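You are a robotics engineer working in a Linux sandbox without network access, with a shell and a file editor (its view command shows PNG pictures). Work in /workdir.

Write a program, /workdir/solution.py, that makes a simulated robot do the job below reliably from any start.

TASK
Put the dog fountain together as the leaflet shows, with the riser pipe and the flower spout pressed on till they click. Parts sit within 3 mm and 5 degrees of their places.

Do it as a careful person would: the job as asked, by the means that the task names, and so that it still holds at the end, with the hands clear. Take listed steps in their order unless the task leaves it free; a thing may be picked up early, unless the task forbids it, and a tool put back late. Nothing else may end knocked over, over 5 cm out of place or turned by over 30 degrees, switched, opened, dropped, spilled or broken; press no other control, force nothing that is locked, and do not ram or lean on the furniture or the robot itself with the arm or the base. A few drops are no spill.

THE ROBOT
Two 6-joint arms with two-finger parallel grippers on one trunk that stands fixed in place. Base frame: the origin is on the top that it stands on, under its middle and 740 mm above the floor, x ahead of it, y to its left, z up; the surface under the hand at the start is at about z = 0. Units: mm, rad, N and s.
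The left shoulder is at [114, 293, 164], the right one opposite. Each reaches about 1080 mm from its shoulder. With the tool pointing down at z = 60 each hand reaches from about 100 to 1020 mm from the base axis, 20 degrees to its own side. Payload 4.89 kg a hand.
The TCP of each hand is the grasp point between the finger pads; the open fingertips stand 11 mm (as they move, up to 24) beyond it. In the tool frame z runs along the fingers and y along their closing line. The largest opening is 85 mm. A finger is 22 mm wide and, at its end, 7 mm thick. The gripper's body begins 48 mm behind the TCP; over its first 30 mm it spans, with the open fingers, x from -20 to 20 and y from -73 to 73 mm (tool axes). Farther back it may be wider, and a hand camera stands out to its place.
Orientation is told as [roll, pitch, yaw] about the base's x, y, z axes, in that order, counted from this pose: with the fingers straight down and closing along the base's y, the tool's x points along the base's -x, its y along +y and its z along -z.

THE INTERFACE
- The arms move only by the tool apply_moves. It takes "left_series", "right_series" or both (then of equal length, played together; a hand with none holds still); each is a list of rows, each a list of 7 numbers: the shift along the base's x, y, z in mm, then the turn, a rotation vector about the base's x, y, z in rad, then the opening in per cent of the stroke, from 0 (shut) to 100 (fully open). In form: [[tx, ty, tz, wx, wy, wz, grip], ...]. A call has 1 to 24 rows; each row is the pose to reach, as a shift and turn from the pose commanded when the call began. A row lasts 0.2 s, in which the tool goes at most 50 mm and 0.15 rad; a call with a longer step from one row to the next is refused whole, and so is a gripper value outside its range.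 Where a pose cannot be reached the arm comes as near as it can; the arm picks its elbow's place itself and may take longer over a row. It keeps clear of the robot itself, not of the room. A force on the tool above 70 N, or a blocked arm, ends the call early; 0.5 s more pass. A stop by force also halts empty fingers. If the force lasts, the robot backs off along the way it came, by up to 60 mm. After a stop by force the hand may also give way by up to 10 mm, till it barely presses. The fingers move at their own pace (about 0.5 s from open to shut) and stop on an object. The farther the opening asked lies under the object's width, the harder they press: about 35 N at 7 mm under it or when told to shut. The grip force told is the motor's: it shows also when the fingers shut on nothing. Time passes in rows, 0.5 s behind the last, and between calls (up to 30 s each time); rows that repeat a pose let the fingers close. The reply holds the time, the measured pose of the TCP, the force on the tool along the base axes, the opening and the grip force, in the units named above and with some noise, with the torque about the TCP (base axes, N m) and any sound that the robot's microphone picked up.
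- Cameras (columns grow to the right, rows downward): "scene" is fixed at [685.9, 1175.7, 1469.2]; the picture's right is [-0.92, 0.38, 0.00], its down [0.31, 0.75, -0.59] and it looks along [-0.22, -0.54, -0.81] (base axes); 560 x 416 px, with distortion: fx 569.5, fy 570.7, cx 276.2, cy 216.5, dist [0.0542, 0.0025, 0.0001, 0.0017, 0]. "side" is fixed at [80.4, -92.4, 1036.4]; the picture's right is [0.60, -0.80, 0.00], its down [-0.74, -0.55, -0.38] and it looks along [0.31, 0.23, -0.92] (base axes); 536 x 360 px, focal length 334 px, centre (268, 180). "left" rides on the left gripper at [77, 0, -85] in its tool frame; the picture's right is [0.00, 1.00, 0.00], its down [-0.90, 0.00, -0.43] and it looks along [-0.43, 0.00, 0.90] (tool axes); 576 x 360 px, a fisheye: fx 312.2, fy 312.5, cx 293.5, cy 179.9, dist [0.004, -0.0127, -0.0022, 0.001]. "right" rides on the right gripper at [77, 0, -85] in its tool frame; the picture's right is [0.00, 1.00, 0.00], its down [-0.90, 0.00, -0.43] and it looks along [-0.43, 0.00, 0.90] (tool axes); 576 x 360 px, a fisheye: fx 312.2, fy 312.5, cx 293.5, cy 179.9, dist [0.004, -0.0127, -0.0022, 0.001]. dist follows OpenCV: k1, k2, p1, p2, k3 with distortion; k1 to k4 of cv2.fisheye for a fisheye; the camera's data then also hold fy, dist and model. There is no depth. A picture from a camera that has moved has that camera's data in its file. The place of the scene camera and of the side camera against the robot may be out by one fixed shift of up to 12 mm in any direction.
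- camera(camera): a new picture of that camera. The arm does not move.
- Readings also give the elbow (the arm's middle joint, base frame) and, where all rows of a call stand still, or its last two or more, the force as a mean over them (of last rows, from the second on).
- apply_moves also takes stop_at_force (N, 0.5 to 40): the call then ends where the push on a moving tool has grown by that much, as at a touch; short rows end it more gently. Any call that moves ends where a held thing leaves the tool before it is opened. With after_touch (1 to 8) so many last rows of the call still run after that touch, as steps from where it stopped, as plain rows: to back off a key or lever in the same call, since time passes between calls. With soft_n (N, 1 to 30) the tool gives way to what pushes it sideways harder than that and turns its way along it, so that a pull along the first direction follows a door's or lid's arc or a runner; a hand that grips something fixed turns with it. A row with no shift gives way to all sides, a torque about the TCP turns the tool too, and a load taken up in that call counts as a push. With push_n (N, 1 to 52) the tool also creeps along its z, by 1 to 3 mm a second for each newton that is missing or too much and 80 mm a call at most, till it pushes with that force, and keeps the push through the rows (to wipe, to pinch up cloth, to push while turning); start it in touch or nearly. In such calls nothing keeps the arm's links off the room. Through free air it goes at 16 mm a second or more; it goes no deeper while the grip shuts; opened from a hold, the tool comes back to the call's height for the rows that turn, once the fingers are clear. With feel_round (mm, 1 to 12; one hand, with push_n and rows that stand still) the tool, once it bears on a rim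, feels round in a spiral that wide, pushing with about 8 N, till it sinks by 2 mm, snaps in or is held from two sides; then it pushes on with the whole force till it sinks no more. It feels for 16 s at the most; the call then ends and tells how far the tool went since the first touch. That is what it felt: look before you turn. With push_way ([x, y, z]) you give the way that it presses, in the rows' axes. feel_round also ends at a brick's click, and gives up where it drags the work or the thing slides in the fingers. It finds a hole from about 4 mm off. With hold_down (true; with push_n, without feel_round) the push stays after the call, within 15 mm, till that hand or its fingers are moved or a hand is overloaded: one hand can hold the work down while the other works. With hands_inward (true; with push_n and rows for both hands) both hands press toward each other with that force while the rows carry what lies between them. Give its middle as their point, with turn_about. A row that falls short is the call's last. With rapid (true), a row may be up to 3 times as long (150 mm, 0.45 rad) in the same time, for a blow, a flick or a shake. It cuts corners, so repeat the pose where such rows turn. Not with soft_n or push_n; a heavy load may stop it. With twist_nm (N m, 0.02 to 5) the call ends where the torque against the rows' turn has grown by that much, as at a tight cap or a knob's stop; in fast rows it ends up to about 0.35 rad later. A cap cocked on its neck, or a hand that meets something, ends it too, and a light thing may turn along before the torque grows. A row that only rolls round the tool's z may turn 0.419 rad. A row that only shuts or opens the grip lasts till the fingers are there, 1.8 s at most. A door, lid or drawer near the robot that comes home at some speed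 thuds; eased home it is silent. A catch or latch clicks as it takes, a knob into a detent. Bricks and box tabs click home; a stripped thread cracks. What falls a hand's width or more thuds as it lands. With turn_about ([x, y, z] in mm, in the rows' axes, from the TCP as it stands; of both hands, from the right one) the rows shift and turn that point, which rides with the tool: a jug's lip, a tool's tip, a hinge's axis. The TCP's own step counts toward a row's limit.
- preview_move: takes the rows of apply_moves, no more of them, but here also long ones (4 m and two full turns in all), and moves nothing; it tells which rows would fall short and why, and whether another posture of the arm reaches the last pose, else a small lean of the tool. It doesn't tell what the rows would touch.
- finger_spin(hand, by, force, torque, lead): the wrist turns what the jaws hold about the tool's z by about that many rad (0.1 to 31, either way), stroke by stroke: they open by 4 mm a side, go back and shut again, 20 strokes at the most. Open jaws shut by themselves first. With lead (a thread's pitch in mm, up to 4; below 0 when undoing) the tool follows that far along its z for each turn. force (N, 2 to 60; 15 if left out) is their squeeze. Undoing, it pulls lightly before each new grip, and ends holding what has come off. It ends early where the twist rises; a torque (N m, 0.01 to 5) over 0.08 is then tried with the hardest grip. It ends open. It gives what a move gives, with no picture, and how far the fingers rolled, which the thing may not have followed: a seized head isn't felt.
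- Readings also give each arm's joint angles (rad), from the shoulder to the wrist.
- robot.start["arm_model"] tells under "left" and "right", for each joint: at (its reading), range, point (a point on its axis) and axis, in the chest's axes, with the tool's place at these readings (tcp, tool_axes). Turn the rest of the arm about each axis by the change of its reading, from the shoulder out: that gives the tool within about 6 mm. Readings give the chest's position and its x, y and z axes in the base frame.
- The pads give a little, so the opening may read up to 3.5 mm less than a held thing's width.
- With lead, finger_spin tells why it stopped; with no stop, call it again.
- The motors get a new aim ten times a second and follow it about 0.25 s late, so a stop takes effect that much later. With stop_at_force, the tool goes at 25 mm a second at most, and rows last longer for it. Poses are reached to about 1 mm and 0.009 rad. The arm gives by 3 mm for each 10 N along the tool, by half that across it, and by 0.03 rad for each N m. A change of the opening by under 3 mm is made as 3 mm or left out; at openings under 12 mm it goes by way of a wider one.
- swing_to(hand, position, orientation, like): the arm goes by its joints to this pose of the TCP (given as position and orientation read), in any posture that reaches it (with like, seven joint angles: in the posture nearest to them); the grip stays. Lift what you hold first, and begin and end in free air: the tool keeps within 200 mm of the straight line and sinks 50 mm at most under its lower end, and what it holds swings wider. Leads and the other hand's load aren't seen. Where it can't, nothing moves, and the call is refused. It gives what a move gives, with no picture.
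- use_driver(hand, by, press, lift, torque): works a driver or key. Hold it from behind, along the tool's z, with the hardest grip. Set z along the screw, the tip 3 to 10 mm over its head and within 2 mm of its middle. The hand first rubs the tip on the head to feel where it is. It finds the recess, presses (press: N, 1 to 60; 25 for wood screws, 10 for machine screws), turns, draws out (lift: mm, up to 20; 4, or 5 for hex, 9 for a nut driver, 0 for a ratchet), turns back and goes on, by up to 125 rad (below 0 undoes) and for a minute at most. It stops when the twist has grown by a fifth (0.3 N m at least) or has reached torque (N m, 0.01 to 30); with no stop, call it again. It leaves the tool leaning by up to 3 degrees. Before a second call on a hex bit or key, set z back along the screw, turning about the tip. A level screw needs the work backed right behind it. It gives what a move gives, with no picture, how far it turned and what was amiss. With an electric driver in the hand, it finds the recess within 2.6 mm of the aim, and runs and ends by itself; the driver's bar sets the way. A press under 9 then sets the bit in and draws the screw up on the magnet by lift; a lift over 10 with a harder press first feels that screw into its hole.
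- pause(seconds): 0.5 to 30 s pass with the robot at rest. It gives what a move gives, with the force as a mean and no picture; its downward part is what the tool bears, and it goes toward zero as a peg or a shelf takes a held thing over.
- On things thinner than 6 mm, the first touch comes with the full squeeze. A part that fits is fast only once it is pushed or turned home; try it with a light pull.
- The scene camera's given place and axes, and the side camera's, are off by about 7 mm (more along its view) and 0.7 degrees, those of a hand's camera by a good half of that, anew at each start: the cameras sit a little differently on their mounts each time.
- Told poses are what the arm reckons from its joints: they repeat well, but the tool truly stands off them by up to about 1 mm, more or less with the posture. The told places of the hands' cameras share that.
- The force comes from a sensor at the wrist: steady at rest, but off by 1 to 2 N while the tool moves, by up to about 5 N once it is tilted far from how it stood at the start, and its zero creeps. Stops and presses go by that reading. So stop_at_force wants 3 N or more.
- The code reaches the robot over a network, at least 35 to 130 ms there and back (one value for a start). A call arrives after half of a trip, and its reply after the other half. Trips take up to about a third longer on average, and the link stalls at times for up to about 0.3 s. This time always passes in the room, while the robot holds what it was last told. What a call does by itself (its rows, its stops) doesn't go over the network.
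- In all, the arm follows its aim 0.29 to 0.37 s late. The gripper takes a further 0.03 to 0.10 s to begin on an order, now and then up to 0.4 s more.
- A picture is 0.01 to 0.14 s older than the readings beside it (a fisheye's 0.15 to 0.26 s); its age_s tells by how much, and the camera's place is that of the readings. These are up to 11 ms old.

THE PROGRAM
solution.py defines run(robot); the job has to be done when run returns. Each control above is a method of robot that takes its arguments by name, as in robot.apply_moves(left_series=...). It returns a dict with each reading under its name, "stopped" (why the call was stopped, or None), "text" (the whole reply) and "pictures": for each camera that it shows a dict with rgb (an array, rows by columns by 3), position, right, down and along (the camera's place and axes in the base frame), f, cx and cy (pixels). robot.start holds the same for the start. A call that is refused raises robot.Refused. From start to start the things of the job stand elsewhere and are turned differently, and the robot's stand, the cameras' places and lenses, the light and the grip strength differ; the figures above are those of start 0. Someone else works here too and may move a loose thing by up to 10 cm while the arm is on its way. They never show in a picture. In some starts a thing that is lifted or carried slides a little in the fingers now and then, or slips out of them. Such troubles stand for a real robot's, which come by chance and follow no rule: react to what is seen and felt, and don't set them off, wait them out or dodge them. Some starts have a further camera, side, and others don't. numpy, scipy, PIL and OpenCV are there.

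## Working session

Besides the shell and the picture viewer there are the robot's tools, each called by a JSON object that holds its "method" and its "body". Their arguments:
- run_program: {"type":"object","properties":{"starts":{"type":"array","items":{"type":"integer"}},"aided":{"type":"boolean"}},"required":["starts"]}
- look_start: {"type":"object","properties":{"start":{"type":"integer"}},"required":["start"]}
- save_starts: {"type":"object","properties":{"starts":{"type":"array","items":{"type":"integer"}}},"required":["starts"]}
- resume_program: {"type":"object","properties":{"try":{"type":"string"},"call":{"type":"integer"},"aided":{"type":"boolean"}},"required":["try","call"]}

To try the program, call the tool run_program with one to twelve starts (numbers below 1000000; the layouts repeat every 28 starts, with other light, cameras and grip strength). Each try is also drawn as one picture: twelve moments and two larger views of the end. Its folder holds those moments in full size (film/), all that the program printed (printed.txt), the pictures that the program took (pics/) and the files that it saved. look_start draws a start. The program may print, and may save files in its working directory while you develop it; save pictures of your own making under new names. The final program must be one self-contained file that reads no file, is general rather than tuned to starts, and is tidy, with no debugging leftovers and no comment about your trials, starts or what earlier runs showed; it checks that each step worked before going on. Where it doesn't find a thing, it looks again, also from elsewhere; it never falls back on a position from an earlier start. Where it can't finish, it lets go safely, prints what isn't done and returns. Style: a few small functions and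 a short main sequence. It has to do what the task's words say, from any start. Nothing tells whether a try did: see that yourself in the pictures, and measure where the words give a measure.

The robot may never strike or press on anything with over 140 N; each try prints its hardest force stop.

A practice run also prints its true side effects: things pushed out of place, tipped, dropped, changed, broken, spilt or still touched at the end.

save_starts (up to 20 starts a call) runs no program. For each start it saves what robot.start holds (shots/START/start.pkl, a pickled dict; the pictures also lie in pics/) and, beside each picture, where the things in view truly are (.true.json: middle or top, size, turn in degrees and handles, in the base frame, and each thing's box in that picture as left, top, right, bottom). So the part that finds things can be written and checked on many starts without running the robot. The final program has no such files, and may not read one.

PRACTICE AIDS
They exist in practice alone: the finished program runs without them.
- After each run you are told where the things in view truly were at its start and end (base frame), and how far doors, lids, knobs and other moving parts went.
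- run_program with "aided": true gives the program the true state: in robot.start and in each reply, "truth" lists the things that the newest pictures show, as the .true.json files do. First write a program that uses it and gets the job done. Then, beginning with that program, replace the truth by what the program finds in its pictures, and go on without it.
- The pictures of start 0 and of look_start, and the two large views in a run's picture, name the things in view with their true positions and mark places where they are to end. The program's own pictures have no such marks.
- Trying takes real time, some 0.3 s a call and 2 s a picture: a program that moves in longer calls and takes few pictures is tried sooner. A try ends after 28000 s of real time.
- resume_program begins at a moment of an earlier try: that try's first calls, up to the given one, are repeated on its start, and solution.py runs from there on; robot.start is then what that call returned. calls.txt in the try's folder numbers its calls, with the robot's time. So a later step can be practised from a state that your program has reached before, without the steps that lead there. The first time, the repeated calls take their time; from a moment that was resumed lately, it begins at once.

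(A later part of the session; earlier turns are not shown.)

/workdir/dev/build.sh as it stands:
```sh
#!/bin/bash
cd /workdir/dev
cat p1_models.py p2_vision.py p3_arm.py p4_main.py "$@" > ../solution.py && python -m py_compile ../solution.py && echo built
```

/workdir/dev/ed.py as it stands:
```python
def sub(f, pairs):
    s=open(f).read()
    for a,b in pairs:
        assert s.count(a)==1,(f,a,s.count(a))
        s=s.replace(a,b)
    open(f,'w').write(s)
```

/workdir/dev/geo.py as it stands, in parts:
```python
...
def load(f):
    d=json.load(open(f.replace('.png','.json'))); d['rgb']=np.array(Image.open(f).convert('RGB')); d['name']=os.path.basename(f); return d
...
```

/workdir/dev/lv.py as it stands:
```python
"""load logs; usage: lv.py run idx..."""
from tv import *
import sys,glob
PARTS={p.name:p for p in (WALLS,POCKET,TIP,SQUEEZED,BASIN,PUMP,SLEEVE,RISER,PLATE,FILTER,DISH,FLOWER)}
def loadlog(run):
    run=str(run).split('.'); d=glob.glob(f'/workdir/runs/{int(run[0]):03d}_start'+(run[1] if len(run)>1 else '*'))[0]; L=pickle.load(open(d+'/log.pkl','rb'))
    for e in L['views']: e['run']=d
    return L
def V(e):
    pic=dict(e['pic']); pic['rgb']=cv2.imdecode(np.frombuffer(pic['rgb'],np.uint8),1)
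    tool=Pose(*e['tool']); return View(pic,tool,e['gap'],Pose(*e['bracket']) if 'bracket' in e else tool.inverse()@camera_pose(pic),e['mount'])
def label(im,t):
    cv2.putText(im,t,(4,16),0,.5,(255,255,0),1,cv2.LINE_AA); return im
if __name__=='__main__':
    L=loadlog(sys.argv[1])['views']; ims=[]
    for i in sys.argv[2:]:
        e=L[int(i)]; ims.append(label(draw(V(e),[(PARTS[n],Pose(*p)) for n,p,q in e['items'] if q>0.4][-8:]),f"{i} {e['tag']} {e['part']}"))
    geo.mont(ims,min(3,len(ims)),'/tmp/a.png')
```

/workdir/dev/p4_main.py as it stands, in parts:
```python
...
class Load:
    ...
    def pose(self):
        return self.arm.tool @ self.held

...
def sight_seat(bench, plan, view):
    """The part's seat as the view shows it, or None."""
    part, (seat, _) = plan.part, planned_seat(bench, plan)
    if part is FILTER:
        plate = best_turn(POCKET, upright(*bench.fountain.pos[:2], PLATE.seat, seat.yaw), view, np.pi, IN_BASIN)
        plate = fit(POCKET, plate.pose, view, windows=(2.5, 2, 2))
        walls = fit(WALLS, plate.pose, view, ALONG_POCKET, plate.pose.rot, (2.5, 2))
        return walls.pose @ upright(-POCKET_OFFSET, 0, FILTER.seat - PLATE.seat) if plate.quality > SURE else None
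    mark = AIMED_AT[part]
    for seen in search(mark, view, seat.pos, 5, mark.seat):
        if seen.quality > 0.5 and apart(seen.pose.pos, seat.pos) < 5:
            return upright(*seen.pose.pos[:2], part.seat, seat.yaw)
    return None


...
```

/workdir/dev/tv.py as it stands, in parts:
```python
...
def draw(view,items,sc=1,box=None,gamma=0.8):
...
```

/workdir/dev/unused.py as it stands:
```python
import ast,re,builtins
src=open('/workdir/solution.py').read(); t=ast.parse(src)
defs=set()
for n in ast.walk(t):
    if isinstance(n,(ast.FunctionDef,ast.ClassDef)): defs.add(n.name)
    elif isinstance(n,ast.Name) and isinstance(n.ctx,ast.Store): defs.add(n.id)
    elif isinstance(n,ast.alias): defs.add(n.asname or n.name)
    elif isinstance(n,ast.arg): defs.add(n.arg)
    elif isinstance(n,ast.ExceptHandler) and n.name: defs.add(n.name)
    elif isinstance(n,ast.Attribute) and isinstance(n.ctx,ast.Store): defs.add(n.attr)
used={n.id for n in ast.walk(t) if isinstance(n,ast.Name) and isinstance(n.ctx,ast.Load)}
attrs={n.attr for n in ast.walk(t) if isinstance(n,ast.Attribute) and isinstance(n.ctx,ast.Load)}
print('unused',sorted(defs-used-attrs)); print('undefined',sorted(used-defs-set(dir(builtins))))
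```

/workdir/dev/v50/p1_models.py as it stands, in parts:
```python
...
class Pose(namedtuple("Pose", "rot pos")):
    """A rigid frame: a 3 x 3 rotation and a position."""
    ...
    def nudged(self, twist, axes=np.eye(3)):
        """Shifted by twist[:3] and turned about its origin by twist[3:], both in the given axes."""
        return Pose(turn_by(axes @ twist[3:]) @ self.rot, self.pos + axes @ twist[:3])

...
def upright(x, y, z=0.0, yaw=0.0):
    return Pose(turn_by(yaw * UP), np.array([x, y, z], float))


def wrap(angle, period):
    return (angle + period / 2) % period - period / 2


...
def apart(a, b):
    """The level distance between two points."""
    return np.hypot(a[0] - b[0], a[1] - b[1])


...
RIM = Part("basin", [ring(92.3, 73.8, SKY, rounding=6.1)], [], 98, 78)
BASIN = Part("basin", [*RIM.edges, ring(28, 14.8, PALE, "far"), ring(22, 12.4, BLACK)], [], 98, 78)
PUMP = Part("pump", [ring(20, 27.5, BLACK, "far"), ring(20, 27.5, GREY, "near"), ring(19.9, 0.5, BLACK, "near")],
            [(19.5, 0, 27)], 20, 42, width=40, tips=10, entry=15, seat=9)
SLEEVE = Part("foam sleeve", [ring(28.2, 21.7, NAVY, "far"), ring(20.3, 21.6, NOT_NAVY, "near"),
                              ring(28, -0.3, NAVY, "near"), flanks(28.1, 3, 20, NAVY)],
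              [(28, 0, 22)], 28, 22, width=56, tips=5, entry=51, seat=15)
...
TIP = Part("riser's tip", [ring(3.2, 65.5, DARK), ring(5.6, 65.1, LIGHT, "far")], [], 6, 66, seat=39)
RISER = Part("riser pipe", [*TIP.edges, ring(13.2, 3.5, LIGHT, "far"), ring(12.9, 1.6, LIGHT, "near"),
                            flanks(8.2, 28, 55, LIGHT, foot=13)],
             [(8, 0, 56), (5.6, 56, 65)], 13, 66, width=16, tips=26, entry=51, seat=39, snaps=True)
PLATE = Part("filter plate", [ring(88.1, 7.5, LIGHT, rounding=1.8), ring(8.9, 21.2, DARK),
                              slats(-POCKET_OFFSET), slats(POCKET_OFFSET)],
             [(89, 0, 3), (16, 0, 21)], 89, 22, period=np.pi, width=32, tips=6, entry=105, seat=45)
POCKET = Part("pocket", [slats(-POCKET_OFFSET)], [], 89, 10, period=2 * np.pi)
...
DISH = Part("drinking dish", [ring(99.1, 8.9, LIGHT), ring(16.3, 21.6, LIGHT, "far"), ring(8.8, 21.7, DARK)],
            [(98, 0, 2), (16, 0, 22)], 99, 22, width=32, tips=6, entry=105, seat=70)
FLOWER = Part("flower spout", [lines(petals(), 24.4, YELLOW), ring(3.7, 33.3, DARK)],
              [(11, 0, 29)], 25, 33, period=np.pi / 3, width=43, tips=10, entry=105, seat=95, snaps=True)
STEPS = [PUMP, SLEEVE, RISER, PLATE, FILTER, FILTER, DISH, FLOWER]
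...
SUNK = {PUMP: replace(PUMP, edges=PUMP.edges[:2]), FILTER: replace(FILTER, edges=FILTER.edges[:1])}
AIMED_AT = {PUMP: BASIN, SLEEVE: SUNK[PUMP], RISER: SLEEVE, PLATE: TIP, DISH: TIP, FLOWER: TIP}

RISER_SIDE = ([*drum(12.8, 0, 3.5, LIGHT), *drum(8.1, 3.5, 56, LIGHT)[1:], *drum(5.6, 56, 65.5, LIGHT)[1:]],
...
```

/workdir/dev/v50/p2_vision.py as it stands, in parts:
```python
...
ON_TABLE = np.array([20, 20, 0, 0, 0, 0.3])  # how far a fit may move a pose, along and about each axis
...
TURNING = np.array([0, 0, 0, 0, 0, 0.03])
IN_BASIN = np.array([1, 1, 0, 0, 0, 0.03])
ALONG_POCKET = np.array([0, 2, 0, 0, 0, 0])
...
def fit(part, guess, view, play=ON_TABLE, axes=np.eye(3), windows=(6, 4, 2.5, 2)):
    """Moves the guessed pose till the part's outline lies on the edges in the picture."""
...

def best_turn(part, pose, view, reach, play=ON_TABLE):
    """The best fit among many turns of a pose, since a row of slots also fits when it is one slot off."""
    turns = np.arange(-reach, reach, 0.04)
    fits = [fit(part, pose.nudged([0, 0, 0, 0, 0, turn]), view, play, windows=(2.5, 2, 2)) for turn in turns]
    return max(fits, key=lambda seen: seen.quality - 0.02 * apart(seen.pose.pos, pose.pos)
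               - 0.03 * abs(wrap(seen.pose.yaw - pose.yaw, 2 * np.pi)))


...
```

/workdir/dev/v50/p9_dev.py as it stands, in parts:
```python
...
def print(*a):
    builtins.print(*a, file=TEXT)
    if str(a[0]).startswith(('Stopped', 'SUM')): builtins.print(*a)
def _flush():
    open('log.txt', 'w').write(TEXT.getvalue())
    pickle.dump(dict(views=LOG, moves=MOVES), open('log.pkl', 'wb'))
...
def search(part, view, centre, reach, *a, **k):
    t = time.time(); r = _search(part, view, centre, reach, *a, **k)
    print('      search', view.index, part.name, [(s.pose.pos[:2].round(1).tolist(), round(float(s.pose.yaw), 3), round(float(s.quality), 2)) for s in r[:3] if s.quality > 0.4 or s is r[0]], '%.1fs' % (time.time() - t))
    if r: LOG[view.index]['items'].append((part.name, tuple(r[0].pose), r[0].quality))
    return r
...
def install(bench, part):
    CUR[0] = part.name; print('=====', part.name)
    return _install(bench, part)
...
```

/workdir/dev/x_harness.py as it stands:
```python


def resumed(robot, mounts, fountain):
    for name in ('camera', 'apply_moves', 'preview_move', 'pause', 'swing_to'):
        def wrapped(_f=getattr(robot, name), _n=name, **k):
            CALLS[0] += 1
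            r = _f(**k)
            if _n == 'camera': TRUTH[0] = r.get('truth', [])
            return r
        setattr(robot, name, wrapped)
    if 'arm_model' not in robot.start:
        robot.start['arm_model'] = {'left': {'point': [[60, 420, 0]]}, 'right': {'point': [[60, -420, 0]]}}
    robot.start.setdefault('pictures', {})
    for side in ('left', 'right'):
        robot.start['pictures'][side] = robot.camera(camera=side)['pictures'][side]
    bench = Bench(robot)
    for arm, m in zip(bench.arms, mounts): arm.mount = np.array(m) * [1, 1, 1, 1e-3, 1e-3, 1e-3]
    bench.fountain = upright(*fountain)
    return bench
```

```bash
cd /workdir/dev; python - <<'E'
from ed import sub
sub('p1_models.py',[('''AIMED_AT = {PUMP: BASIN, SLEEVE: SUNK[PUMP], RISER: SLEEVE, PLATE: TIP, DISH: TIP, FLOWER: TIP}
''','''AIMED_AT = {PUMP: [BASIN], SLEEVE: [SUNK[PUMP]], RISER: [SLEEVE],
            PLATE: [TIP, RIM], DISH: [TIP, RIM], FLOWER: [TIP, DISH]}  # glare can hide the white tip
''')])
sub('p4_main.py',[('''    mark = AIMED_AT[part]
    for seen in search(mark, view, seat.pos, 5, mark.seat):
        if seen.quality > 0.5 and apart(seen.pose.pos, seat.pos) < 5:
            return upright(*seen.pose.pos[:2], part.seat, seat.yaw)
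''','''    for mark in AIMED_AT[part]:
        for seen in search(mark, view, seat.pos, 5, mark.seat):
            if seen.quality > 0.5 and apart(seen.pose.pos, seat.pos) < 5:
                return upright(*seen.pose.pos[:2], part.seat, seat.yaw)
''')])
E
cat > x3.py <<'E'

for _p in (PLATE, DISH, FLOWER): AIMED_AT[_p] = AIMED_AT[_p][1:]
E
./build.sh p9_dev.py x3.py; cat ev.py | head -40
```

```text
built
"""events of runs: ev.py 19 20"""
import sys,glob,re
for d in sorted(sum([glob.glob(f'/workdir/runs/{int(a):03d}_*') for a in sys.argv[1:]],[]),key=lambda d:(d.split('/')[-1][:3],int(d.split('start')[-1]))):
    try: T=open(d+'/log.txt').read().split('\n')
    except FileNotFoundError: continue
    out=[]
    for l in T:
        if l.startswith('====='): out.append('| '+l[6:].split()[-1][:6])
        elif '##' in l: out.append('['+l.split('##')[1].strip()+']')
        elif 'feel_round' in l: out.append('feel'+(re.search(r'touch: (\[.*?\])',l).group(1).replace(' ','') if 'touch: [' in l else ''))
        elif l.startswith('   check'): out.append(l.split()[-1])
        elif 'MOVED' in l: out.append('<moved %s>'%l.split()[3])
        elif 'left the tool' in l: out.append('<slip>')
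        elif l.startswith('Stopped'): out.append(l[:70])
        elif l.startswith('   paws'): out.append('paws'+l.split()[1])
        elif l.startswith('   mount'): out.append('m')
    print(d.split('/')[-1],' '.join(out))
```

{"method": "run_program", "body": {"starts": [1045,1047,1019,1041], "aided": true}}

```text
start 1045: the program ran to its end; ended at 400 s after 247 calls; force stops 0; side effects: none; picture: runs/054_start1045/film.png
truly, at the start (base frame, mm): fountain basin middle [282.0, 140.0, 39.0], turned -91.0 degrees; cordless pump middle [249.0, 558.0, 21.0], turned -77.0 degrees; foam sleeve middle [407.0, 552.0, 11.0], turned -112.0 degrees; filter plate middle [242.0, 398.0, 11.0], turned -87.0 degrees; carbon filter middle [407.0, 296.0, 9.0], turned -27.0 degrees; carbon filter middle [424.0, -42.0, 9.0], turned 29.0 degrees; drinking dish middle [266.0, -86.0, 11.0], turned -90.0 degrees; riser pipe middle [231.0, -269.0, 33.0], turned 148.0 degrees; flower spout middle [311.0, -287.0, 17.0], turned 160.0 degrees; leaflet middle [619.0, 184.0, 133.0], turned -83.0 degrees
truly, at the end (base frame, mm): fountain basin middle [282.0, 140.0, 39.0], turned -91.0 degrees; cordless pump middle [282.0, 140.0, 30.0], turned -133.0 degrees; foam sleeve middle [282.0, 140.0, 26.0], turned -105.0 degrees; filter plate middle [281.0, 140.0, 56.0], turned -89.0 degrees; carbon filter middle [281.0, 88.0, 57.0], turned 91.0 degrees; carbon filter middle [280.0, 192.0, 57.0], turned -90.0 degrees; drinking dish middle [282.0, 140.0, 81.0], turned -61.0 degrees; riser pipe middle [282.0, 140.0, 72.0], turned 143.0 degrees; flower spout middle [282.0, 140.0, 112.0], turned -151.0 degrees; clay flowerpot middle [675.0, -410.0, 44.0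], turned -180.0 degrees; leaflet middle [619.0, 184.0, 133.0], turned -83.0 degrees

start 1047: the program ran to its end; ended at 379 s after 245 calls; force stops 0; side effects: none; picture: runs/054_start1047/film.png
truly, at the start (base frame, mm): fountain basin middle [291.0, 142.0, 39.0], turned -91.0 degrees; cordless pump middle [124.0, 532.0, 21.0], turned -70.0 degrees; foam sleeve middle [241.0, 553.0, 11.0], turned -113.0 degrees; filter plate middle [246.0, 375.0, 11.0], turned -68.0 degrees; carbon filter middle [494.0, 164.0, 9.0], turned -5.0 degrees; carbon filter middle [430.0, 83.0, 9.0], turned 6.0 degrees; drinking dish middle [296.0, -90.0, 11.0], turned -84.0 degrees; riser pipe middle [204.0, -257.0, 33.0], turned 178.0 degrees; flower spout middle [331.0, -250.0, 17.0], turned -157.0 degrees; leaflet middle [640.0, 130.0, 133.0], turned -87.0 degrees; clay flowerpot middle [675.0, -410.0, 44.0], turned 180.0 degrees
truly, at the end (base frame, mm): fountain basin middle [291.0, 142.0, 39.0], turned -91.0 degrees; foam sleeve middle [291.0, 141.0, 26.0], turned -145.0 degrees; filter plate middle [291.0, 142.0, 56.0], turned -90.0 degrees; carbon filter middle [291.0, 89.0, 57.0], turned 90.0 degrees; carbon filter middle [291.0, 193.0, 57.0], turned -90.0 degrees; drinking dish middle [292.0, 142.0, 81.0], turned -55.0 degrees; riser pipe middle [292.0, 142.0, 72.0], turned 153.0 degrees; flower spout middle [292.0, 142.0, 112.0], turned -150.0 degrees; clay flowerpot middle [675.0, -410.0, 44.0], turned 180.0 degrees

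start 1019: the program ran to its end; ended at 368 s after 247 calls; force stops 0; side effects: none; picture: runs/054_start1019/film.png
truly, at the start (base frame, mm): fountain basin middle [291.0, 142.0, 39.0], turned -91.0 degrees; cordless pump middle [124.0, 532.0, 21.0], turned -70.0 degrees; foam sleeve middle [241.0, 553.0, 11.0], turned -113.0 degrees; filter plate middle [246.0, 375.0, 11.0], turned -68.0 degrees; carbon filter middle [494.0, 164.0, 9.0], turned -5.0 degrees; carbon filter middle [430.0, 83.0, 9.0], turned 6.0 degrees; drinking dish middle [296.0, -90.0, 11.0], turned -84.0 degrees; riser pipe middle [204.0, -257.0, 33.0], turned 178.0 degrees; flower spout middle [331.0, -250.0, 17.0], turned -157.0 degrees; leaflet middle [640.0, 130.0, 133.0], turned -87.0 degrees; clay flowerpot middle [675.0, -410.0, 44.0], turned 180.0 degrees
truly, at the end (base frame, mm): fountain basin middle [291.0, 142.0, 39.0], turned -91.0 degrees; filter plate middle [291.0, 142.0, 56.0], turned -89.0 degrees; carbon filter middle [292.0, 89.0, 57.0], turned 92.0 degrees; carbon filter middle [291.0, 193.0, 57.0], turned -89.0 degrees; drinking dish middle [292.0, 142.0, 81.0], turned -55.0 degrees; riser pipe middle [292.0, 142.0, 72.0], turned 154.0 degrees; flower spout middle [292.0, 142.0, 112.0], turned -150.0 degrees; clay flowerpot middle [675.0, -410.0, 44.0], turned 180.0 degrees

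start 1041: the program ran to its end; ended at 409 s after 246 calls; force stops 0; side effects: none; picture: runs/054_start1041/film.png
truly, at the start (base frame, mm): fountain basin middle [296.0, 143.0, 39.0], turned -85.0 degrees; cordless pump middle [202.0, 559.0, 21.0], turned -81.0 degrees; foam sleeve middle [461.0, 447.0, 11.0], turned -106.0 degrees; filter plate middle [256.0, 380.0, 11.0], turned -70.0 degrees; carbon filter middle [430.0, 323.0, 9.0], turned -39.0 degrees; carbon filter middle [495.0, 25.0, 9.0], turned -6.0 degrees; drinking dish middle [288.0, -93.0, 11.0], turned -85.0 degrees; riser pipe middle [122.0, -110.0, 33.0], turned -169.0 degrees; flower spout middle [481.0, -240.0, 17.0], turned -172.0 degrees; leaflet middle [645.0, 131.0, 133.0], turned -87.0 degrees; clay flowerpot middle [665.0, 730.0, 44.0], turned -180.0 degrees; clay flowerpot middle [675.0, -410.0, 44.0], turned -180.0 degrees
truly, at the end (base frame, mm): fountain basin middle [296.0, 143.0, 39.0], turned -85.0 degrees; cordless pump middle [295.0, 142.0, 30.0], turned -139.0 degrees; foam sleeve middle [296.0, 142.0, 26.0], turned -105.0 degrees; filter plate middle [296.0, 143.0, 56.0], turned -83.0 degrees; carbon filter middle [303.0, 90.0, 57.0], turned -83.0 degrees; carbon filter middle [289.0, 195.0, 57.0], turned 98.0 degrees; drinking dish middle [296.0, 143.0, 81.0], turned -54.0 degrees; riser pipe middle [295.0, 142.0, 72.0], turned -124.0 degrees; flower spout middle [295.0, 142.0, 112.0], turned -145.0 degrees; clay flowerpot middle [675.0, -410.0, 44.0], turned -180.0 degrees
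```

```bash
cd /workdir/dev; python ev.py 54; for s in 1047 1019; do echo == $s; sed -n '/===== pump/,/===== foam/p' ../runs/054_start$s/log.txt | grep -E 'look|##|MOVED|move' | cut -c1-230; done
```

```text
054_start1019 m m paws-90.3 | pump 0.96 | sleeve 1.0 | pipe 0.98 | plate 0.89 | filter feel[-2.2,0.6,-5.2] 1.0 | filter 1.0 | dish 0.89 | spout 1.0
054_start1041 m m paws-84.8 | pump 0.96 | sleeve 1.0 | pipe 0.99 | plate feel[-0.3,-1.9,-0.4] 0.86 | filter [pick_up failed] 1.0 | filter [sight_seat failed] [sight_seat failed] 1.0 | dish 0.88 | spout feel[-1.8,0.0,-0.1] 0.91
054_start1045 m m m paws-90.8 | pump 0.98 | sleeve 1.0 | pipe 0.94 | plate 0.81 | filter feel[-0.6,-0.6,-5.4] 1.0 | filter feel[-3.9,-1.4,-6.3] 0.88 | dish 0.78 | spout 0.84
054_start1047 m m paws-90.0 | pump 0.96 | sleeve 1.0 | pipe 0.98 | plate 0.83 | filter 1.0 | filter 1.0 | dish 0.92 | spout 1.0
== 1047
 [53] look 16 find_seat left t=88.9 at [300.1  141.6  108.9    0.     0.58] gap 85.2 [([124.0, 532.0, 21.0], -70.0, 0, [0.0, 42.0])]
 [55] look 17 look_afresh left t=94.4 at [128.1  538.6  102.4    0.9    0.58] gap 85.2 [([124.0, 532.0, 21.0], -70.0, 0, [0.0, 42.0])]
 [58] look 18 close_in left t=99.4 at [130.   538.9   34.3    0.9    0.58] gap 54.5 [([124.0, 532.0, 21.0], -70.0, 0, [0.0, 42.0])]
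 [62] look 19 bring_over left t=107.4 at [300.4  141.9  159.1   -0.     0.59] gap 39.6 [([291.0, 142.0, 146.0], -121.0, 0, [124.0, 167.0])]
 [64] look 20 bring_over left t=109.4 at [300.1  141.    61.3   -0.     0.58] gap 39.6 [([291.0, 141.0, 48.0], -121.0, 0, [27.0, 69.0])]
 [66] move t=112.7 {'stop_at_force': 6.0} at [300.3  141.4   43.3   -0.     0.58] gap 39.6 F [ 0.9 -0.4  0.7] ['stopped in row 6 (left hand): touch']
 [70] look 21 is_seated left t=117.5 at [300.3  141.5  108.3   -0.     0.58] gap 85.2 [([291.0, 142.0, 30.0], -121.0, 0, [9.0, 51.0])]
== 1019
 [53] look 16 find_seat left t=87.7 at [299.2  141.7  108.5    0.     0.58] gap 85.3 [([124.0, 532.0, 21.0], -70.0, 0, [0.0, 42.0])]
 [55] look 17 look_afresh left t=93.0 at [128.5  538.1  102.     0.9    0.58] gap 85.3 [([124.0, 532.0, 21.0], -70.0, 0, [0.0, 42.0])]
 [58] look 18 close_in left t=97.8 at [129.5  538.3   34.5    0.9    0.58] gap 54.4 [([124.0, 532.0, 21.0], -70.0, 0, [0.0, 42.0])]
 [62] look 19 bring_over left t=105.5 at [298.9  141.9  159.5    0.01   0.58] gap 39.7 [([290.0, 142.0, 146.0], -121.0, 0, [125.0, 167.0])]
 [64] look 20 bring_over left t=107.3 at [299.4  141.9   62.1    0.01   0.58] gap 39.7 [([291.0, 142.0, 49.0], -121.0, 0, [28.0, 70.0])]
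 [66] move t=110.5 {'stop_at_force': 6.0} at [299.2  141.9   43.8    0.01   0.58] gap 39.7 F [-0.9  0.8  0.9] ['stopped in row 6 (left hand): touch']
 [70] look 21 is_seated left t=114.8 at [299.2  141.9  108.4    0.01   0.58] gap 85.3 [([291.0, 142.0, 30.0], -121.0, 0, [9.0, 51.0])]
```

```bash
cd /workdir/dev; sed -n 50,58p ../runs/052_start1047/calls.txt | tr '\n' ';'; echo; grep -n -B4 'sight_seat failed' ../runs/054_start1041/log.txt | cut -c1-200 | head -30; grep -n -B6 'pick_up failed' ../runs/054_start1041/log.txt | cut -c1-220
cat > x4.py <<'E'


def run(robot):
    try:
        bench = resumed(robot, [[-2.708, 3.377, -7.199, -3.588, 7.863, -1.967], [-0.87, 3.55, -0.694, -8.584, -1.212, 3.037]], (290, 142, 0, 0))
        bench.loose = [(PUMP, upright(194, 500)), (SLEEVE, upright(241, 553)), (PLATE, upright(246, 375, 0, np.radians(-68))), (DISH, upright(296, -90))]
        for part in STEPS[:2]:
            install(bench, part); bench.done.append(part)
    finally:
        _flush()
E
./build.sh p9_dev.py x_harness.py x4.py
```

```text
50 86.4 s preview_move;51 90.0 s apply_moves;52 90.0 s camera;53 95.5 s apply_moves;54 95.5 s camera;55 96.0 s preview_move;56 96.1 s preview_move;57 96.2 s preview_move;58 96.2 s preview_move;
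165- [177] look 51 find_seat left t=293.9 at [290.1  194.6  136.5   -1.48  -0.  ] gap 84.8 [([430.0, 323.0, 9.0], -39.0, 0, [0.0, 17.0]), ([288.0, 193.0, 57.0], 98.0, 0, [48.0, 65.0])]
166-      search 51 basin [([295.2, 142.6], -0.0, 0.96)] 0.0s
167-      fit pocket [296.27 140.78  45.  ] yaw 1.707 tilt 0.000 q 0.69 in hand [-53.98   1.08  91.61] -0.002
168-      fit pocket's walls [295.3  140.64  45.  ] yaw 1.707 tilt 0.000 q 0.86 in hand [-54.02   0.11  91.61] -0.002
169:   ## sight_seat failed
170- [178] look 52 find_seat left t=293.9 at [290.1  194.6  136.5   -1.48  -0.  ] gap 84.8 [([430.0, 323.0, 9.0], -39.0, 0, [0.0, 17.0]), ([288.0, 193.0, 57.0], 98.0, 0, [48.0, 65.0])]
171-      search 52 basin [([295.3, 142.6], -0.0, 0.96), ([295.1, 142.4], -0.0, 0.96)] 0.0s
172-      fit pocket [296.38 140.82  45.  ] yaw 1.706 tilt 0.000 q 0.67 in hand [-53.95   1.19  91.61] -0.002
173-      fit pocket's walls [295.51 140.7   45.  ] yaw 1.706 tilt 0.000 q 0.89 in hand [-53.99   0.32  91.61] -0.002
174:   ## sight_seat failed
137- [147] look 42 find_seat left t=247.8 at [299.1   92.6  135.6    1.66  -0.  ] gap 85.1 [([430.0, 323.0, 9.0], -39.0, 0, [0.0, 17.0]), ([495.0, 25.0, 9.0], -6.0, 0, [0.0, 17.0])]
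138-      search 42 basin [([294.5, 143.4], -0.0, 0.79), ([297.9, 139.1], -0.0, 0.44)] 0.0s
139-      fit pocket [295.82 141.32  45.  ] yaw -1.438 tilt 0.000 q 0.79 in hand [-48.64  -1.36  90.69] -0.002
140-      fit pocket's walls [294.83 141.19  45.  ] yaw -1.438 tilt 0.000 q 1.00 in hand [-48.6   -0.35  90.7 ] -0.002
141- [149] look 43 look_afresh left t=252.3 at [430.1  38.  164.8  -0.    0. ] gap 85.1 [([430.0, 323.0, 9.0], -39.0, 0, [0.0, 17.0]), ([495.0, 25.0, 9.0], -6.0, 0, [0.0, 17.0])]
142-      search 43 carbon filter [([495.2, 24.9], 3.036, 1.0), ([497.0, 42.6], 3.039, 0.63), ([509.6, 36.4], 1.451, 0.54)] 0.6s
143:   ## pick_up failed
built
```

{"method": "resume_program", "body": {"try": "052_start1047", "call": 72, "aided": true}}

```text
start 1047: the program ran to its end; ended at 211 s after 98 calls; force stops 0; side effects: none; picture: runs/055_start1047/film.png
truly, at the start (base frame, mm): fountain basin middle [291.0, 142.0, 39.0], turned -91.0 degrees; cordless pump middle [124.0, 532.0, 21.0], turned -70.0 degrees; foam sleeve middle [241.0, 553.0, 11.0], turned -113.0 degrees; filter plate middle [246.0, 375.0, 11.0], turned -68.0 degrees; carbon filter middle [494.0, 164.0, 9.0], turned -5.0 degrees; carbon filter middle [430.0, 83.0, 9.0], turned 6.0 degrees; drinking dish middle [296.0, -90.0, 11.0], turned -84.0 degrees; riser pipe middle [204.0, -257.0, 33.0], turned 178.0 degrees; flower spout middle [331.0, -250.0, 17.0], turned -157.0 degrees; leaflet middle [640.0, 130.0, 133.0], turned -87.0 degrees; clay flowerpot middle [675.0, -410.0, 44.0], turned 180.0 degrees
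truly, at the end (base frame, mm): fountain basin middle [291.0, 142.0, 39.0], turned -91.0 degrees; cordless pump middle [292.0, 141.0, 30.0], turned -130.0 degrees; foam sleeve middle [292.0, 141.0, 26.0], turned -135.0 degrees; filter plate middle [246.0, 375.0, 11.0], turned -68.0 degrees; carbon filter middle [494.0, 164.0, 9.0], turned -5.0 degrees; carbon filter middle [430.0, 83.0, 9.0], turned 6.0 degrees; drinking dish middle [296.0, -90.0, 11.0], turned -84.0 degrees; riser pipe middle [204.0, -257.0, 33.0], turned 178.0 degrees; flower spout middle [331.0, -250.0, 17.0], turned -157.0 degrees; leaflet middle [640.0, 130.0, 133.0], turned -87.0 degrees; clay flowerpot middle [675.0, -410.0, 44.0], turned 180.0 degrees
```

```bash
cd /workdir/dev; sed -n '/===== pump/,/===== foam/p' ../runs/055_start1047/log.txt | grep -E 'look|##|MOVED|move' | cut -c1-200; cat > /tmp/t4.py <<'E'
import sys; sys.path.insert(0,'/workdir/dev')
from lv import *
L=loadlog('54.1041')['views']; ims=[]
for i in (42,51,53):
    e=L[i]; v=V(e); it=[(PARTS[n],Pose(*p)) for n,p,q in e['items'] if n=='pocket']
    print(i,[(n,round(q,2)) for n,p,q in e['items']])
    c=it[0][1]([-52,0,4])
    ims.append(np.vstack([draw(v,[],3,(c,75))[100:-100],draw(v,it,3,(c,75))[100:-100]]))
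Image.fromarray(np.hstack(ims)).save('/tmp/a.png')
import re
qs=[]
for d in glob.glob('/workdir/runs/04[0-7]_*/log.txt')+glob.glob('/workdir/runs/054_*/log.txt'):
    qs+=[(float(x),d.split('/')[-2]) for x in re.findall(r'fit pocket \[.*? q (\d\.\d+)',open(d).read())]
qs.sort(); print(len(qs),qs[:14],np.percentile([q for q,_ in qs],[5,25,50]))
E
python /tmp/t4.py
```

```text
 [33] look 0 find_seat left t=112.7 at [296.2  141.9  108.3    0.     0.36] gap 85.2 [([195.0, 500.0, 21.0], -66.0, 0, [0.0, 42.0])]
 [35] look 1 look_afresh left t=117.3 at [198.9  503.4  101.8    0.6    0.36] gap 85.2 [([195.0, 500.0, 21.0], -66.0, 0, [0.0, 42.0])]
 [38] look 2 close_in left t=122.4 at [199.5  503.9   34.4    0.6    0.36] gap 54.5 [([195.0, 500.0, 21.0], -66.0, 0, [0.0, 42.0])]
 [42] look 3 bring_over left t=129.7 at [297.1  141.8  159.4    0.     0.36] gap 39.6 [([291.0, 142.0, 146.0], -101.0, 0, [125.0, 167.0])]
 [44] look 4 bring_over left t=131.8 at [297.4  141.4   61.4    0.     0.36] gap 39.6 [([291.0, 142.0, 48.0], -101.0, 0, [27.0, 69.0])]
 [46] move t=135.1 {'stop_at_force': 6.0} at [297.1  141.7   43.4    0.     0.36] gap 39.6 F [ 0.2 -0.6  1. ] ['stopped in row 6 (left hand): touch']
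 [50] look 5 is_seated left t=140.0 at [297.2  141.9  108.4    0.     0.36] gap 85.2 [([291.0, 142.0, 30.0], -101.0, 0, [9.0, 51.0])]
42 [('basin', np.float64(0.79)), ('pocket', np.float64(0.79)), ("pocket's walls", np.float64(1.0))]
51 [('basin', np.float64(0.96)), ('pocket', np.float64(0.69)), ("pocket's walls", np.float64(0.86))]
53 [('basin', np.float64(0.97)), ('pocket', np.float64(0.79)), ("pocket's walls", np.float64(0.92))]
82 [(0.67, '054_start1041'), (0.69, '054_start1041'), (0.79, '054_start1041'), (0.79, '054_start1041'), (0.79, '054_start1041'), (0.9, '044_start63'), (0.92, '045_start63'), (0.92, '045_start63'), (0.94, '040_start67'), (0.94, '044_start57'), (0.94, '044_start57'), (0.94, '044_start63'), (0.94, '044_start69'), (0.94, '044_start70')] [0.795 0.96  0.98 ]
```

View /tmp/a.png

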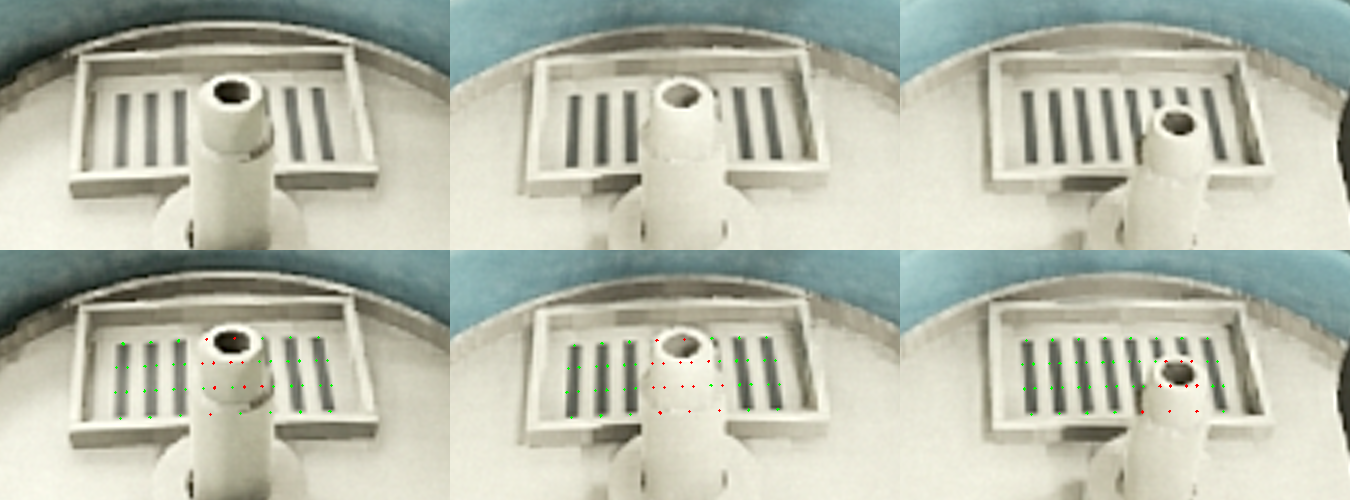

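```bash
cd /workdir/dev; cat > /tmp/t5.py <<'E'
import sys; sys.path.insert(0,'/workdir/dev')
from lv import *
L=loadlog('54.1041')['views']; e=L[42]; v=V(e)
far=[Pose(*p) for n,p,q in e['items'] if n=='pocket'][0]
near=fit(POCKET,far@upright(0,0,0,np.pi),v,windows=(2.5,2,2)); print(near.pose.pos,near.pose.yaw,near.quality)
print([(t['centre'],t['yaw']) for t in e['truth'] if 'plate' in t['name'] or 'basin' in t['name']])
pose=upright(294.5,143.4,45,1.66)
for turn in np.arange(-0.24,0.28,0.04):
    s=fit(POCKET,pose.nudged([0,0,0,0,0,turn]),v,IN_BASIN,windows=(2.5,2,2)); print('%.2f'%turn,s.pose.pos[:2].round(1),'%.3f %.2f'%(s.pose.yaw,s.quality))
rim=[Pose(*p) for n,p,q in e['items'] if n=='basin'][0]
Image.fromarray(draw(v,[(POCKET,near.pose),(RIM,rim)],2)).save('/tmp/a.png')
E
python /tmp/t5.py
```

```text
[295.971 140.88   45.   ] 1.7041433692356356 0.9375
[([296.0, 143.0, 39.0], -85.0), ([296.0, 141.0, 56.0], -82.0)]
-0.24 [294.6 143.2] 1.417 0.31
-0.20 [294.6 143.9] 1.461 0.31
-0.16 [294.7 143.2] 1.516 0.04
-0.12 [294.9 143.3] 1.567 0.50
-0.08 [294.3 143.5] 1.583 0.48
-0.04 [293.8 143. ] 1.600 0.54
0.00 [294.5 143.4] 1.660 0.00
0.04 [295.  143.5] 1.716 0.65
0.08 [294.4 143.4] 1.727 0.62
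0.12 [294.6 142.9] 1.788 0.04
0.16 [295.2 143.5] 1.839 0.40
0.20 [294.9 143.3] 1.856 0.44
0.24 [294.4 143.2] 1.884 0.35
```

View /tmp/a.png

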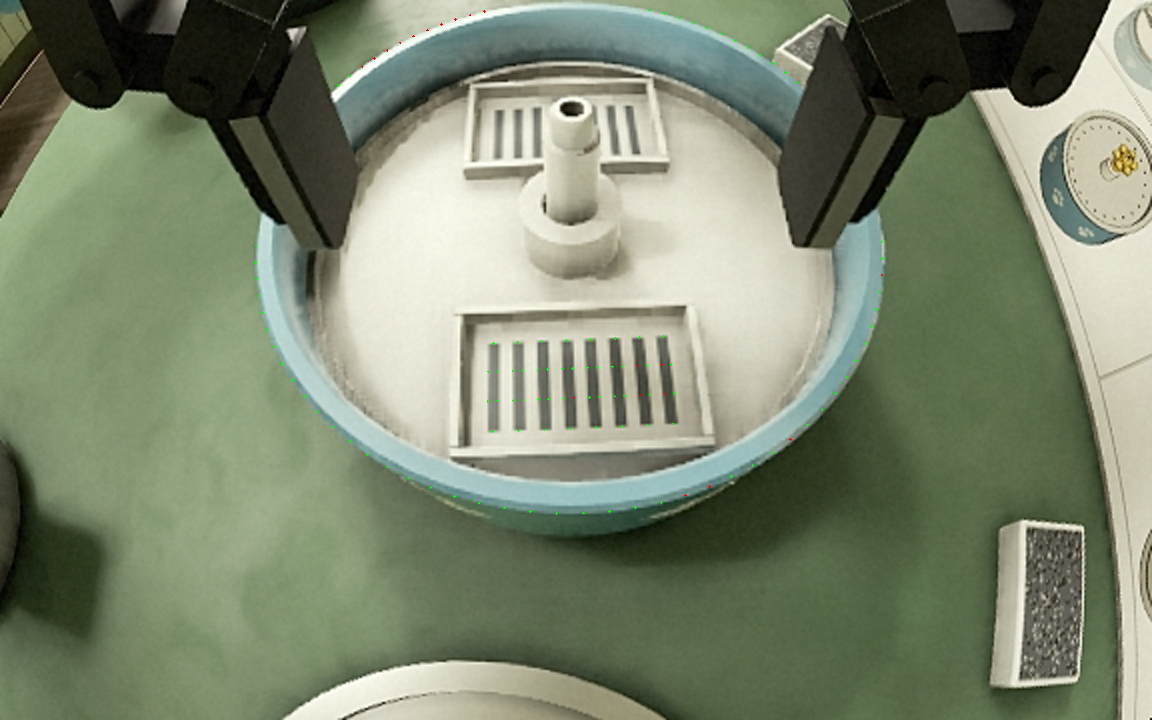

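```bash
cd /workdir/dev; cat > /tmp/t6.py <<'E'
import sys; sys.path.insert(0,'/workdir/dev')
from lv import *
from multiprocessing import Pool
def bt(part, pose, view, reach, play, windows):
    turns = np.arange(-reach, reach, 0.04)
    fits = [fit(part, pose.nudged([0, 0, 0, 0, 0, turn]), view, play, windows=windows) for turn in turns]
    return max(fits, key=lambda seen: seen.quality - 0.02 * apart(seen.pose.pos, pose.pos) - 0.03 * abs(wrap(seen.pose.yaw - pose.yaw, 2 * np.pi)))
VAR=[(IN_BASIN,(2.5,2,2)),(IN_BASIN,(5,3,2)),(IN_BASIN*[1.5,1.5,1,1,1,1],(6,3,2)),(IN_BASIN*[2,2,1,1,1,1],(6,4,2))]
def job(d):
    L=pickle.load(open(d+'/log.pkl','rb')); out=[]; rng=np.random.default_rng(0)
    for e in L['views']:
        its=[(n,p,q) for n,p,q in e['items'] if n=='pocket' and q>0.85]
        if not its: continue
        v=V(e); ref=Pose(*its[0][1])
        for r in (1,2.2,3.2):
            a=rng.uniform(0,6.3); g=upright(*(ref.pos+r*np.array([np.cos(a),np.sin(a),0])),ref.yaw+rng.normal(0,.04)); row=[r]
            for play,w in VAR:
                s=bt(POCKET,g,v,0.5,play,w); s2=fit(POCKET,s.pose,v,windows=(2.5,2,2))
                row+=[apart(s2.pose([-52,0,0]),ref([-52,0,0])),s.quality,s2.quality]
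            out.append(row)
    return out
ds=[d for r in('044','046','054') for d in glob.glob(f'/workdir/runs/{r}_start*') if glob.glob(d+'/log.pkl')]
with Pool(4) as P: A=np.array(sum(P.map(job,ds),[]))
for r in (1,2.2,3.2):
    a=A[A[:,0]==r]
    for k in range(len(VAR)):
        e,q,q2=a[:,1+3*k:4+3*k].T
        print(r,VAR[k][1],len(a),'right&sure',((e<1)&(q2>.72)).sum(),'wrong&sure',((e>=1)&(q2>.72)).sum(),'q p10 %.2f'%np.percentile(q,10))
E
time python /tmp/t6.py
```

```text
1 (2.5, 2, 2) 48 right&sure 48 wrong&sure 0 q p10 0.96
1 (5, 3, 2) 48 right&sure 48 wrong&sure 0 q p10 0.96
1 (6, 3, 2) 48 right&sure 48 wrong&sure 0 q p10 0.96
1 (6, 4, 2) 48 right&sure 48 wrong&sure 0 q p10 0.96
2.2 (2.5, 2, 2) 48 right&sure 48 wrong&sure 0 q p10 0.92
2.2 (5, 3, 2) 48 right&sure 48 wrong&sure 0 q p10 0.94
2.2 (6, 3, 2) 48 right&sure 48 wrong&sure 0 q p10 0.96
2.2 (6, 4, 2) 48 right&sure 48 wrong&sure 0 q p10 0.96
3.2 (2.5, 2, 2) 48 right&sure 3 wrong&sure 21 q p10 0.62
3.2 (5, 3, 2) 48 right&sure 47 wrong&sure 1 q p10 0.89
3.2 (6, 3, 2) 48 right&sure 48 wrong&sure 0 q p10 0.96
3.2 (6, 4, 2) 48 right&sure 48 wrong&sure 0 q p10 0.96
real	0m34.714s
user	1m5.795s
sys	0m0.614s
```

```bash
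cd /workdir/dev; python - <<'E'
from ed import sub
sub('p2_vision.py',[('IN_BASIN = np.array([1, 1, 0, 0, 0, 0.03])','IN_BASIN = np.array([2, 2, 0, 0, 0, 0.03])'),
('def best_turn(part, pose, view, reach, play=ON_TABLE):','def best_turn(part, pose, view, reach, play=ON_TABLE, windows=(2.5, 2, 2)):'),
('view, play, windows=(2.5, 2, 2)) for turn in turns]','view, play, windows=windows) for turn in turns]')])
sub('p4_main.py',[('''        plate = best_turn(POCKET, upright(*bench.fountain.pos[:2], PLATE.seat, seat.yaw), view, np.pi, IN_BASIN)
''','''        guess = upright(*bench.fountain.pos[:2], PLATE.seat, seat.yaw)
        plate = best_turn(POCKET, guess, view, np.pi, IN_BASIN, (6, 4, 2))
''')])
E
sed -n '/===== carbon/,/===== drink/p' ../runs/054_start1045/log.txt | grep -v search | cut -c1-210 | tail -32
```

```text
 [165] look 49 close_in left t=272.3 at [407.7  296.1   23.    -0.46  -0.  ] gap 80.3 [([407.0, 296.0, 9.0], -27.0, 0, [0.0, 17.0]), ([424.0, -42.0, 9.0], 29.0, 0, [0.0, 17.0])]
      fit carbon filter [407.97 295.98   0.  ] yaw 2.665 tilt 0.000 q 1.00 in hand [-0.3  0.1 23. ] -0.000
 [169] look 50 bring_over left t=280.3 at [281.8  140.8  148.2    1.58   0.  ] gap 65.9 [([281.0, 141.0, 133.0], 90.0, 0, [125.0, 142.0]), ([424.0, -42.0, 9.0], 29.0, 0, [0.0, 17.0])]
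      in hand [ 0.   -0.09 -0.88] yaw -90.2
 [171] look 51 bring_over left t=282.3 at [280.8   89.    89.5    1.58   0.  ] gap 65.9 [([280.0, 89.0, 75.0], 90.0, 0, [66.0, 83.0]), ([424.0, -42.0, 9.0], 29.0, 0, [0.0, 17.0])]
      in hand [ 0.   -0.08 -1.01] yaw -89.7
 [173] move t=285.2 {'stop_at_force': 6.0} at [281.3   88.8   78.6    1.58  -0.  ] gap 65.9 F [ 0.7 -0.4  1.1] ['stopped in row 4 (left hand): touch']
 [174] look 52 is_down left t=285.2 at [281.3   88.8   78.6    1.58  -0.  ] gap 65.9 [([281.0, 89.0, 64.0], 90.0, 0, [55.0, 72.0]), ([424.0, -42.0, 9.0], 29.0, 0, [0.0, 17.0])]
      in hand [ 0.   -0.09 -0.95] yaw -89.8
 [175] move t=288.6 {'push_n': 9, 'feel_round': 3, 'push_way': [0, 0, -1]} at [280.9   88.3   73.     1.58   0.  ] gap 65.9 F [-0.2 -0.2  1.2] ['the left tool went since the first touch: [-0.6, -0.6, -5.4]', 's
 [179] look 53 is_seated left t=293.1 at [281.1   88.1  137.6    1.58   0.  ] gap 84.8 [([280.0, 88.0, 57.0], 90.0, 0, [48.0, 65.0]), ([424.0, -42.0, 9.0], 29.0, 0, [0.0, 17.0])]
      fit carbon filter [280.98  88.37  48.12] yaw 1.576 tilt 0.000 q 1.00 in hand [-0.27  0.12 89.48] 0.000
   check 1.0
===== carbon filter
 [184] look 54 find_seat right t=302.1 at [282.5  191.7  135.9   -1.58  -0.01] gap 85.1 [([280.0, 88.0, 57.0], 90.0, 0, [48.0, 65.0]), ([424.0, -42.0, 9.0], 29.0, 0, [0.0, 17.0])]
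      fit pocket [281.07 139.81  45.  ] yaw -1.584 tilt 0.000 q 0.98 in hand [-51.45  -0.61  91.16] -0.005
      fit pocket's walls [280.77 139.81  45.  ] yaw -1.584 tilt 0.000 q 0.38 in hand [-51.45  -0.92  91.16] -0.005
 [186] look 55 look_afresh right t=307.4 at [424.6  -40.6  101.8    0.48   0.  ] gap 85.1 [([280.0, 88.0, 57.0], 90.0, 0, [48.0, 65.0]), ([424.0, -42.0, 9.0], 29.0, 0, [0.0, 17.0])]
 [189] look 56 close_in right t=313.2 at [423.3  -41.6   23.6    0.51   0.  ] gap 80.3 [([280.0, 88.0, 57.0], 90.0, 0, [48.0, 65.0]), ([424.0, -42.0, 9.0], 29.0, 0, [0.0, 17.0])]
      fit carbon filter [423.32 -41.74   0.  ] yaw 0.503 tilt 0.000 q 0.97 in hand [ 0.05 -0.04 23.6 ] 0.000
 [193] look 57 bring_over right t=321.0 at [280.4  139.2  148.4   -1.57  -0.  ] gap 65.9 [([280.0, 88.0, 57.0], 90.0, 0, [48.0, 65.0]), ([281.0, 140.0, 133.0], -90.0, 0, [124.0, 142.0])]
      in hand [-0.   -0.66  0.12] yaw -90.3
 [195] look 58 bring_over right t=323.0 at [282.   192.1   90.8   -1.57  -0.  ] gap 65.9 [([280.0, 88.0, 57.0], 90.0, 0, [48.0, 65.0]), ([283.0, 192.0, 75.0], -90.0, 0, [67.0, 84.0])]
      in hand [-0.   -0.68  0.03] yaw -90.4
 [197] move t=326.1 {'stop_at_force': 6.0} at [282.4  192.3   79.    -1.57  -0.  ] gap 65.9 F [-0.1  0.4  1.6] ['stopped in row 5 (right hand): touch']
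 [198] look 59 is_down right t=326.1 at [282.4  192.3   79.    -1.57  -0.  ] gap 65.9 [([280.0, 88.0, 57.0], 90.0, 0, [48.0, 65.0]), ([283.0, 193.0, 64.0], -90.0, 0, [55.0, 72.0])]
      in hand [-0.   -0.56 -0.02] yaw -90.5
 [199] move t=331.7 {'push_n': 9, 'feel_round': 3, 'push_way': [0, 0, -1]} at [278.5  190.6   72.5   -1.57   0.  ] gap 65.9 F [0.3 0.9 1.8] ['the right tool went since the first touch: [-3.9, -1.4, -6.3]', 'sto
 [203] look 60 is_seated right t=336.2 at [278.4  190.8  137.3   -1.57   0.  ] gap 85.1 [([280.0, 88.0, 57.0], 91.0, 0, [48.0, 65.0]), ([279.0, 191.0, 57.0], -90.0, 0, [48.0, 65.0])]
      fit carbon filter [282.78 190.08  47.25] yaw -1.580 tilt 0.000 q 0.88 in hand [-0.89  4.39 90.05] 0.002
   check 0.88
===== drinking dish
```

```bash
cd /workdir/dev; ./build.sh; python unused.py; awk 'length>120' ../solution.py; mkdir -p v56; cp p[1-4]*.py ../solution.py v56/; diff v50/solution.py ../solution.py
```

```text
built
unused ['_', '__call__', '__init__', '__matmul__', 'run']
undefined []
235c235,236
< AIMED_AT = {PUMP: BASIN, SLEEVE: SUNK[PUMP], RISER: SLEEVE, PLATE: TIP, DISH: TIP, FLOWER: TIP}
---
> AIMED_AT = {PUMP: [BASIN], SLEEVE: [SUNK[PUMP]], RISER: [SLEEVE],
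>             PLATE: [TIP, RIM], DISH: [TIP, RIM], FLOWER: [TIP, DISH]}  # glare can hide the white tip
259c260
< IN_BASIN = np.array([1, 1, 0, 0, 0, 0.03])
---
> IN_BASIN = np.array([2, 2, 0, 0, 0, 0.03])
418c419
< def best_turn(part, pose, view, reach, play=ON_TABLE):
---
> def best_turn(part, pose, view, reach, play=ON_TABLE, windows=(2.5, 2, 2)):
421c422
<     fits = [fit(part, pose.nudged([0, 0, 0, 0, 0, turn]), view, play, windows=(2.5, 2, 2)) for turn in turns]
---
>     fits = [fit(part, pose.nudged([0, 0, 0, 0, 0, turn]), view, play, windows=windows) for turn in turns]
738a740
> LEANS = (0, 0.12, 0.24, 0.36, 0.48, 0.58)
839,840c841,845
< def best_yaws(bench, arm, part, pose):
<     """The three handiest yaws for a grasp that keep the fingers clear of the part's neighbours."""
---
> def ways_to_grasp(bench, arm, part, pose):
>     """Leans and yaws of the hand: first with the three yaws that are handiest and roomiest, then any with room."""
>     def room(lean, yaw):
>         return clearance(bench, part, grasp_stance(part, pose, yaw, lean))[0]
> 
842,843c847
<         room, _ = clearance(bench, part, grasp_stance(part, pose, yaw, 0))
<         return abs(yaw - arm.handy_yaw(pose.pos)) + max(0, 12 - room) / 4
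---
>         return abs(yaw - arm.handy_yaw(pose.pos)) + max(0, 12 - room(0, yaw)) / 4
847c851,854
<     return sorted(yaws[np.abs(yaws) < 2], key=cost)[:3]
---
>     yaws = sorted(yaws[np.abs(yaws) < 2], key=cost)
>     yield from product(LEANS, yaws[:3])
>     for least in (4, 0, -6):
>         yield from (way for way in product(LEANS, yaws[3:]) if room(*way) > least)
855c862
<         for lean, yaw in product((0, 0.12, 0.24, 0.36, 0.48, 0.58), best_yaws(bench, arm, part, pose)):
---
>         for lean, yaw in ways_to_grasp(bench, arm, part, pose):
990c997,998
<         plate = best_turn(POCKET, upright(*bench.fountain.pos[:2], PLATE.seat, seat.yaw), view, np.pi, IN_BASIN)
---
>         guess = upright(*bench.fountain.pos[:2], PLATE.seat, seat.yaw)
>         plate = best_turn(POCKET, guess, view, np.pi, IN_BASIN, (6, 4, 2))
994,997c1002,1005
<     mark = AIMED_AT[part]
<     for seen in search(mark, view, seat.pos, 5, mark.seat):
<         if seen.quality > 0.5 and apart(seen.pose.pos, seat.pos) < 5:
<             return upright(*seen.pose.pos[:2], part.seat, seat.yaw)
---
>     for mark in AIMED_AT[part]:
>         for seen in search(mark, view, seat.pos, 5, mark.seat):
>             if seen.quality > 0.5 and apart(seen.pose.pos, seat.pos) < 5:
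>                 return upright(*seen.pose.pos[:2], part.seat, seat.yaw)
```

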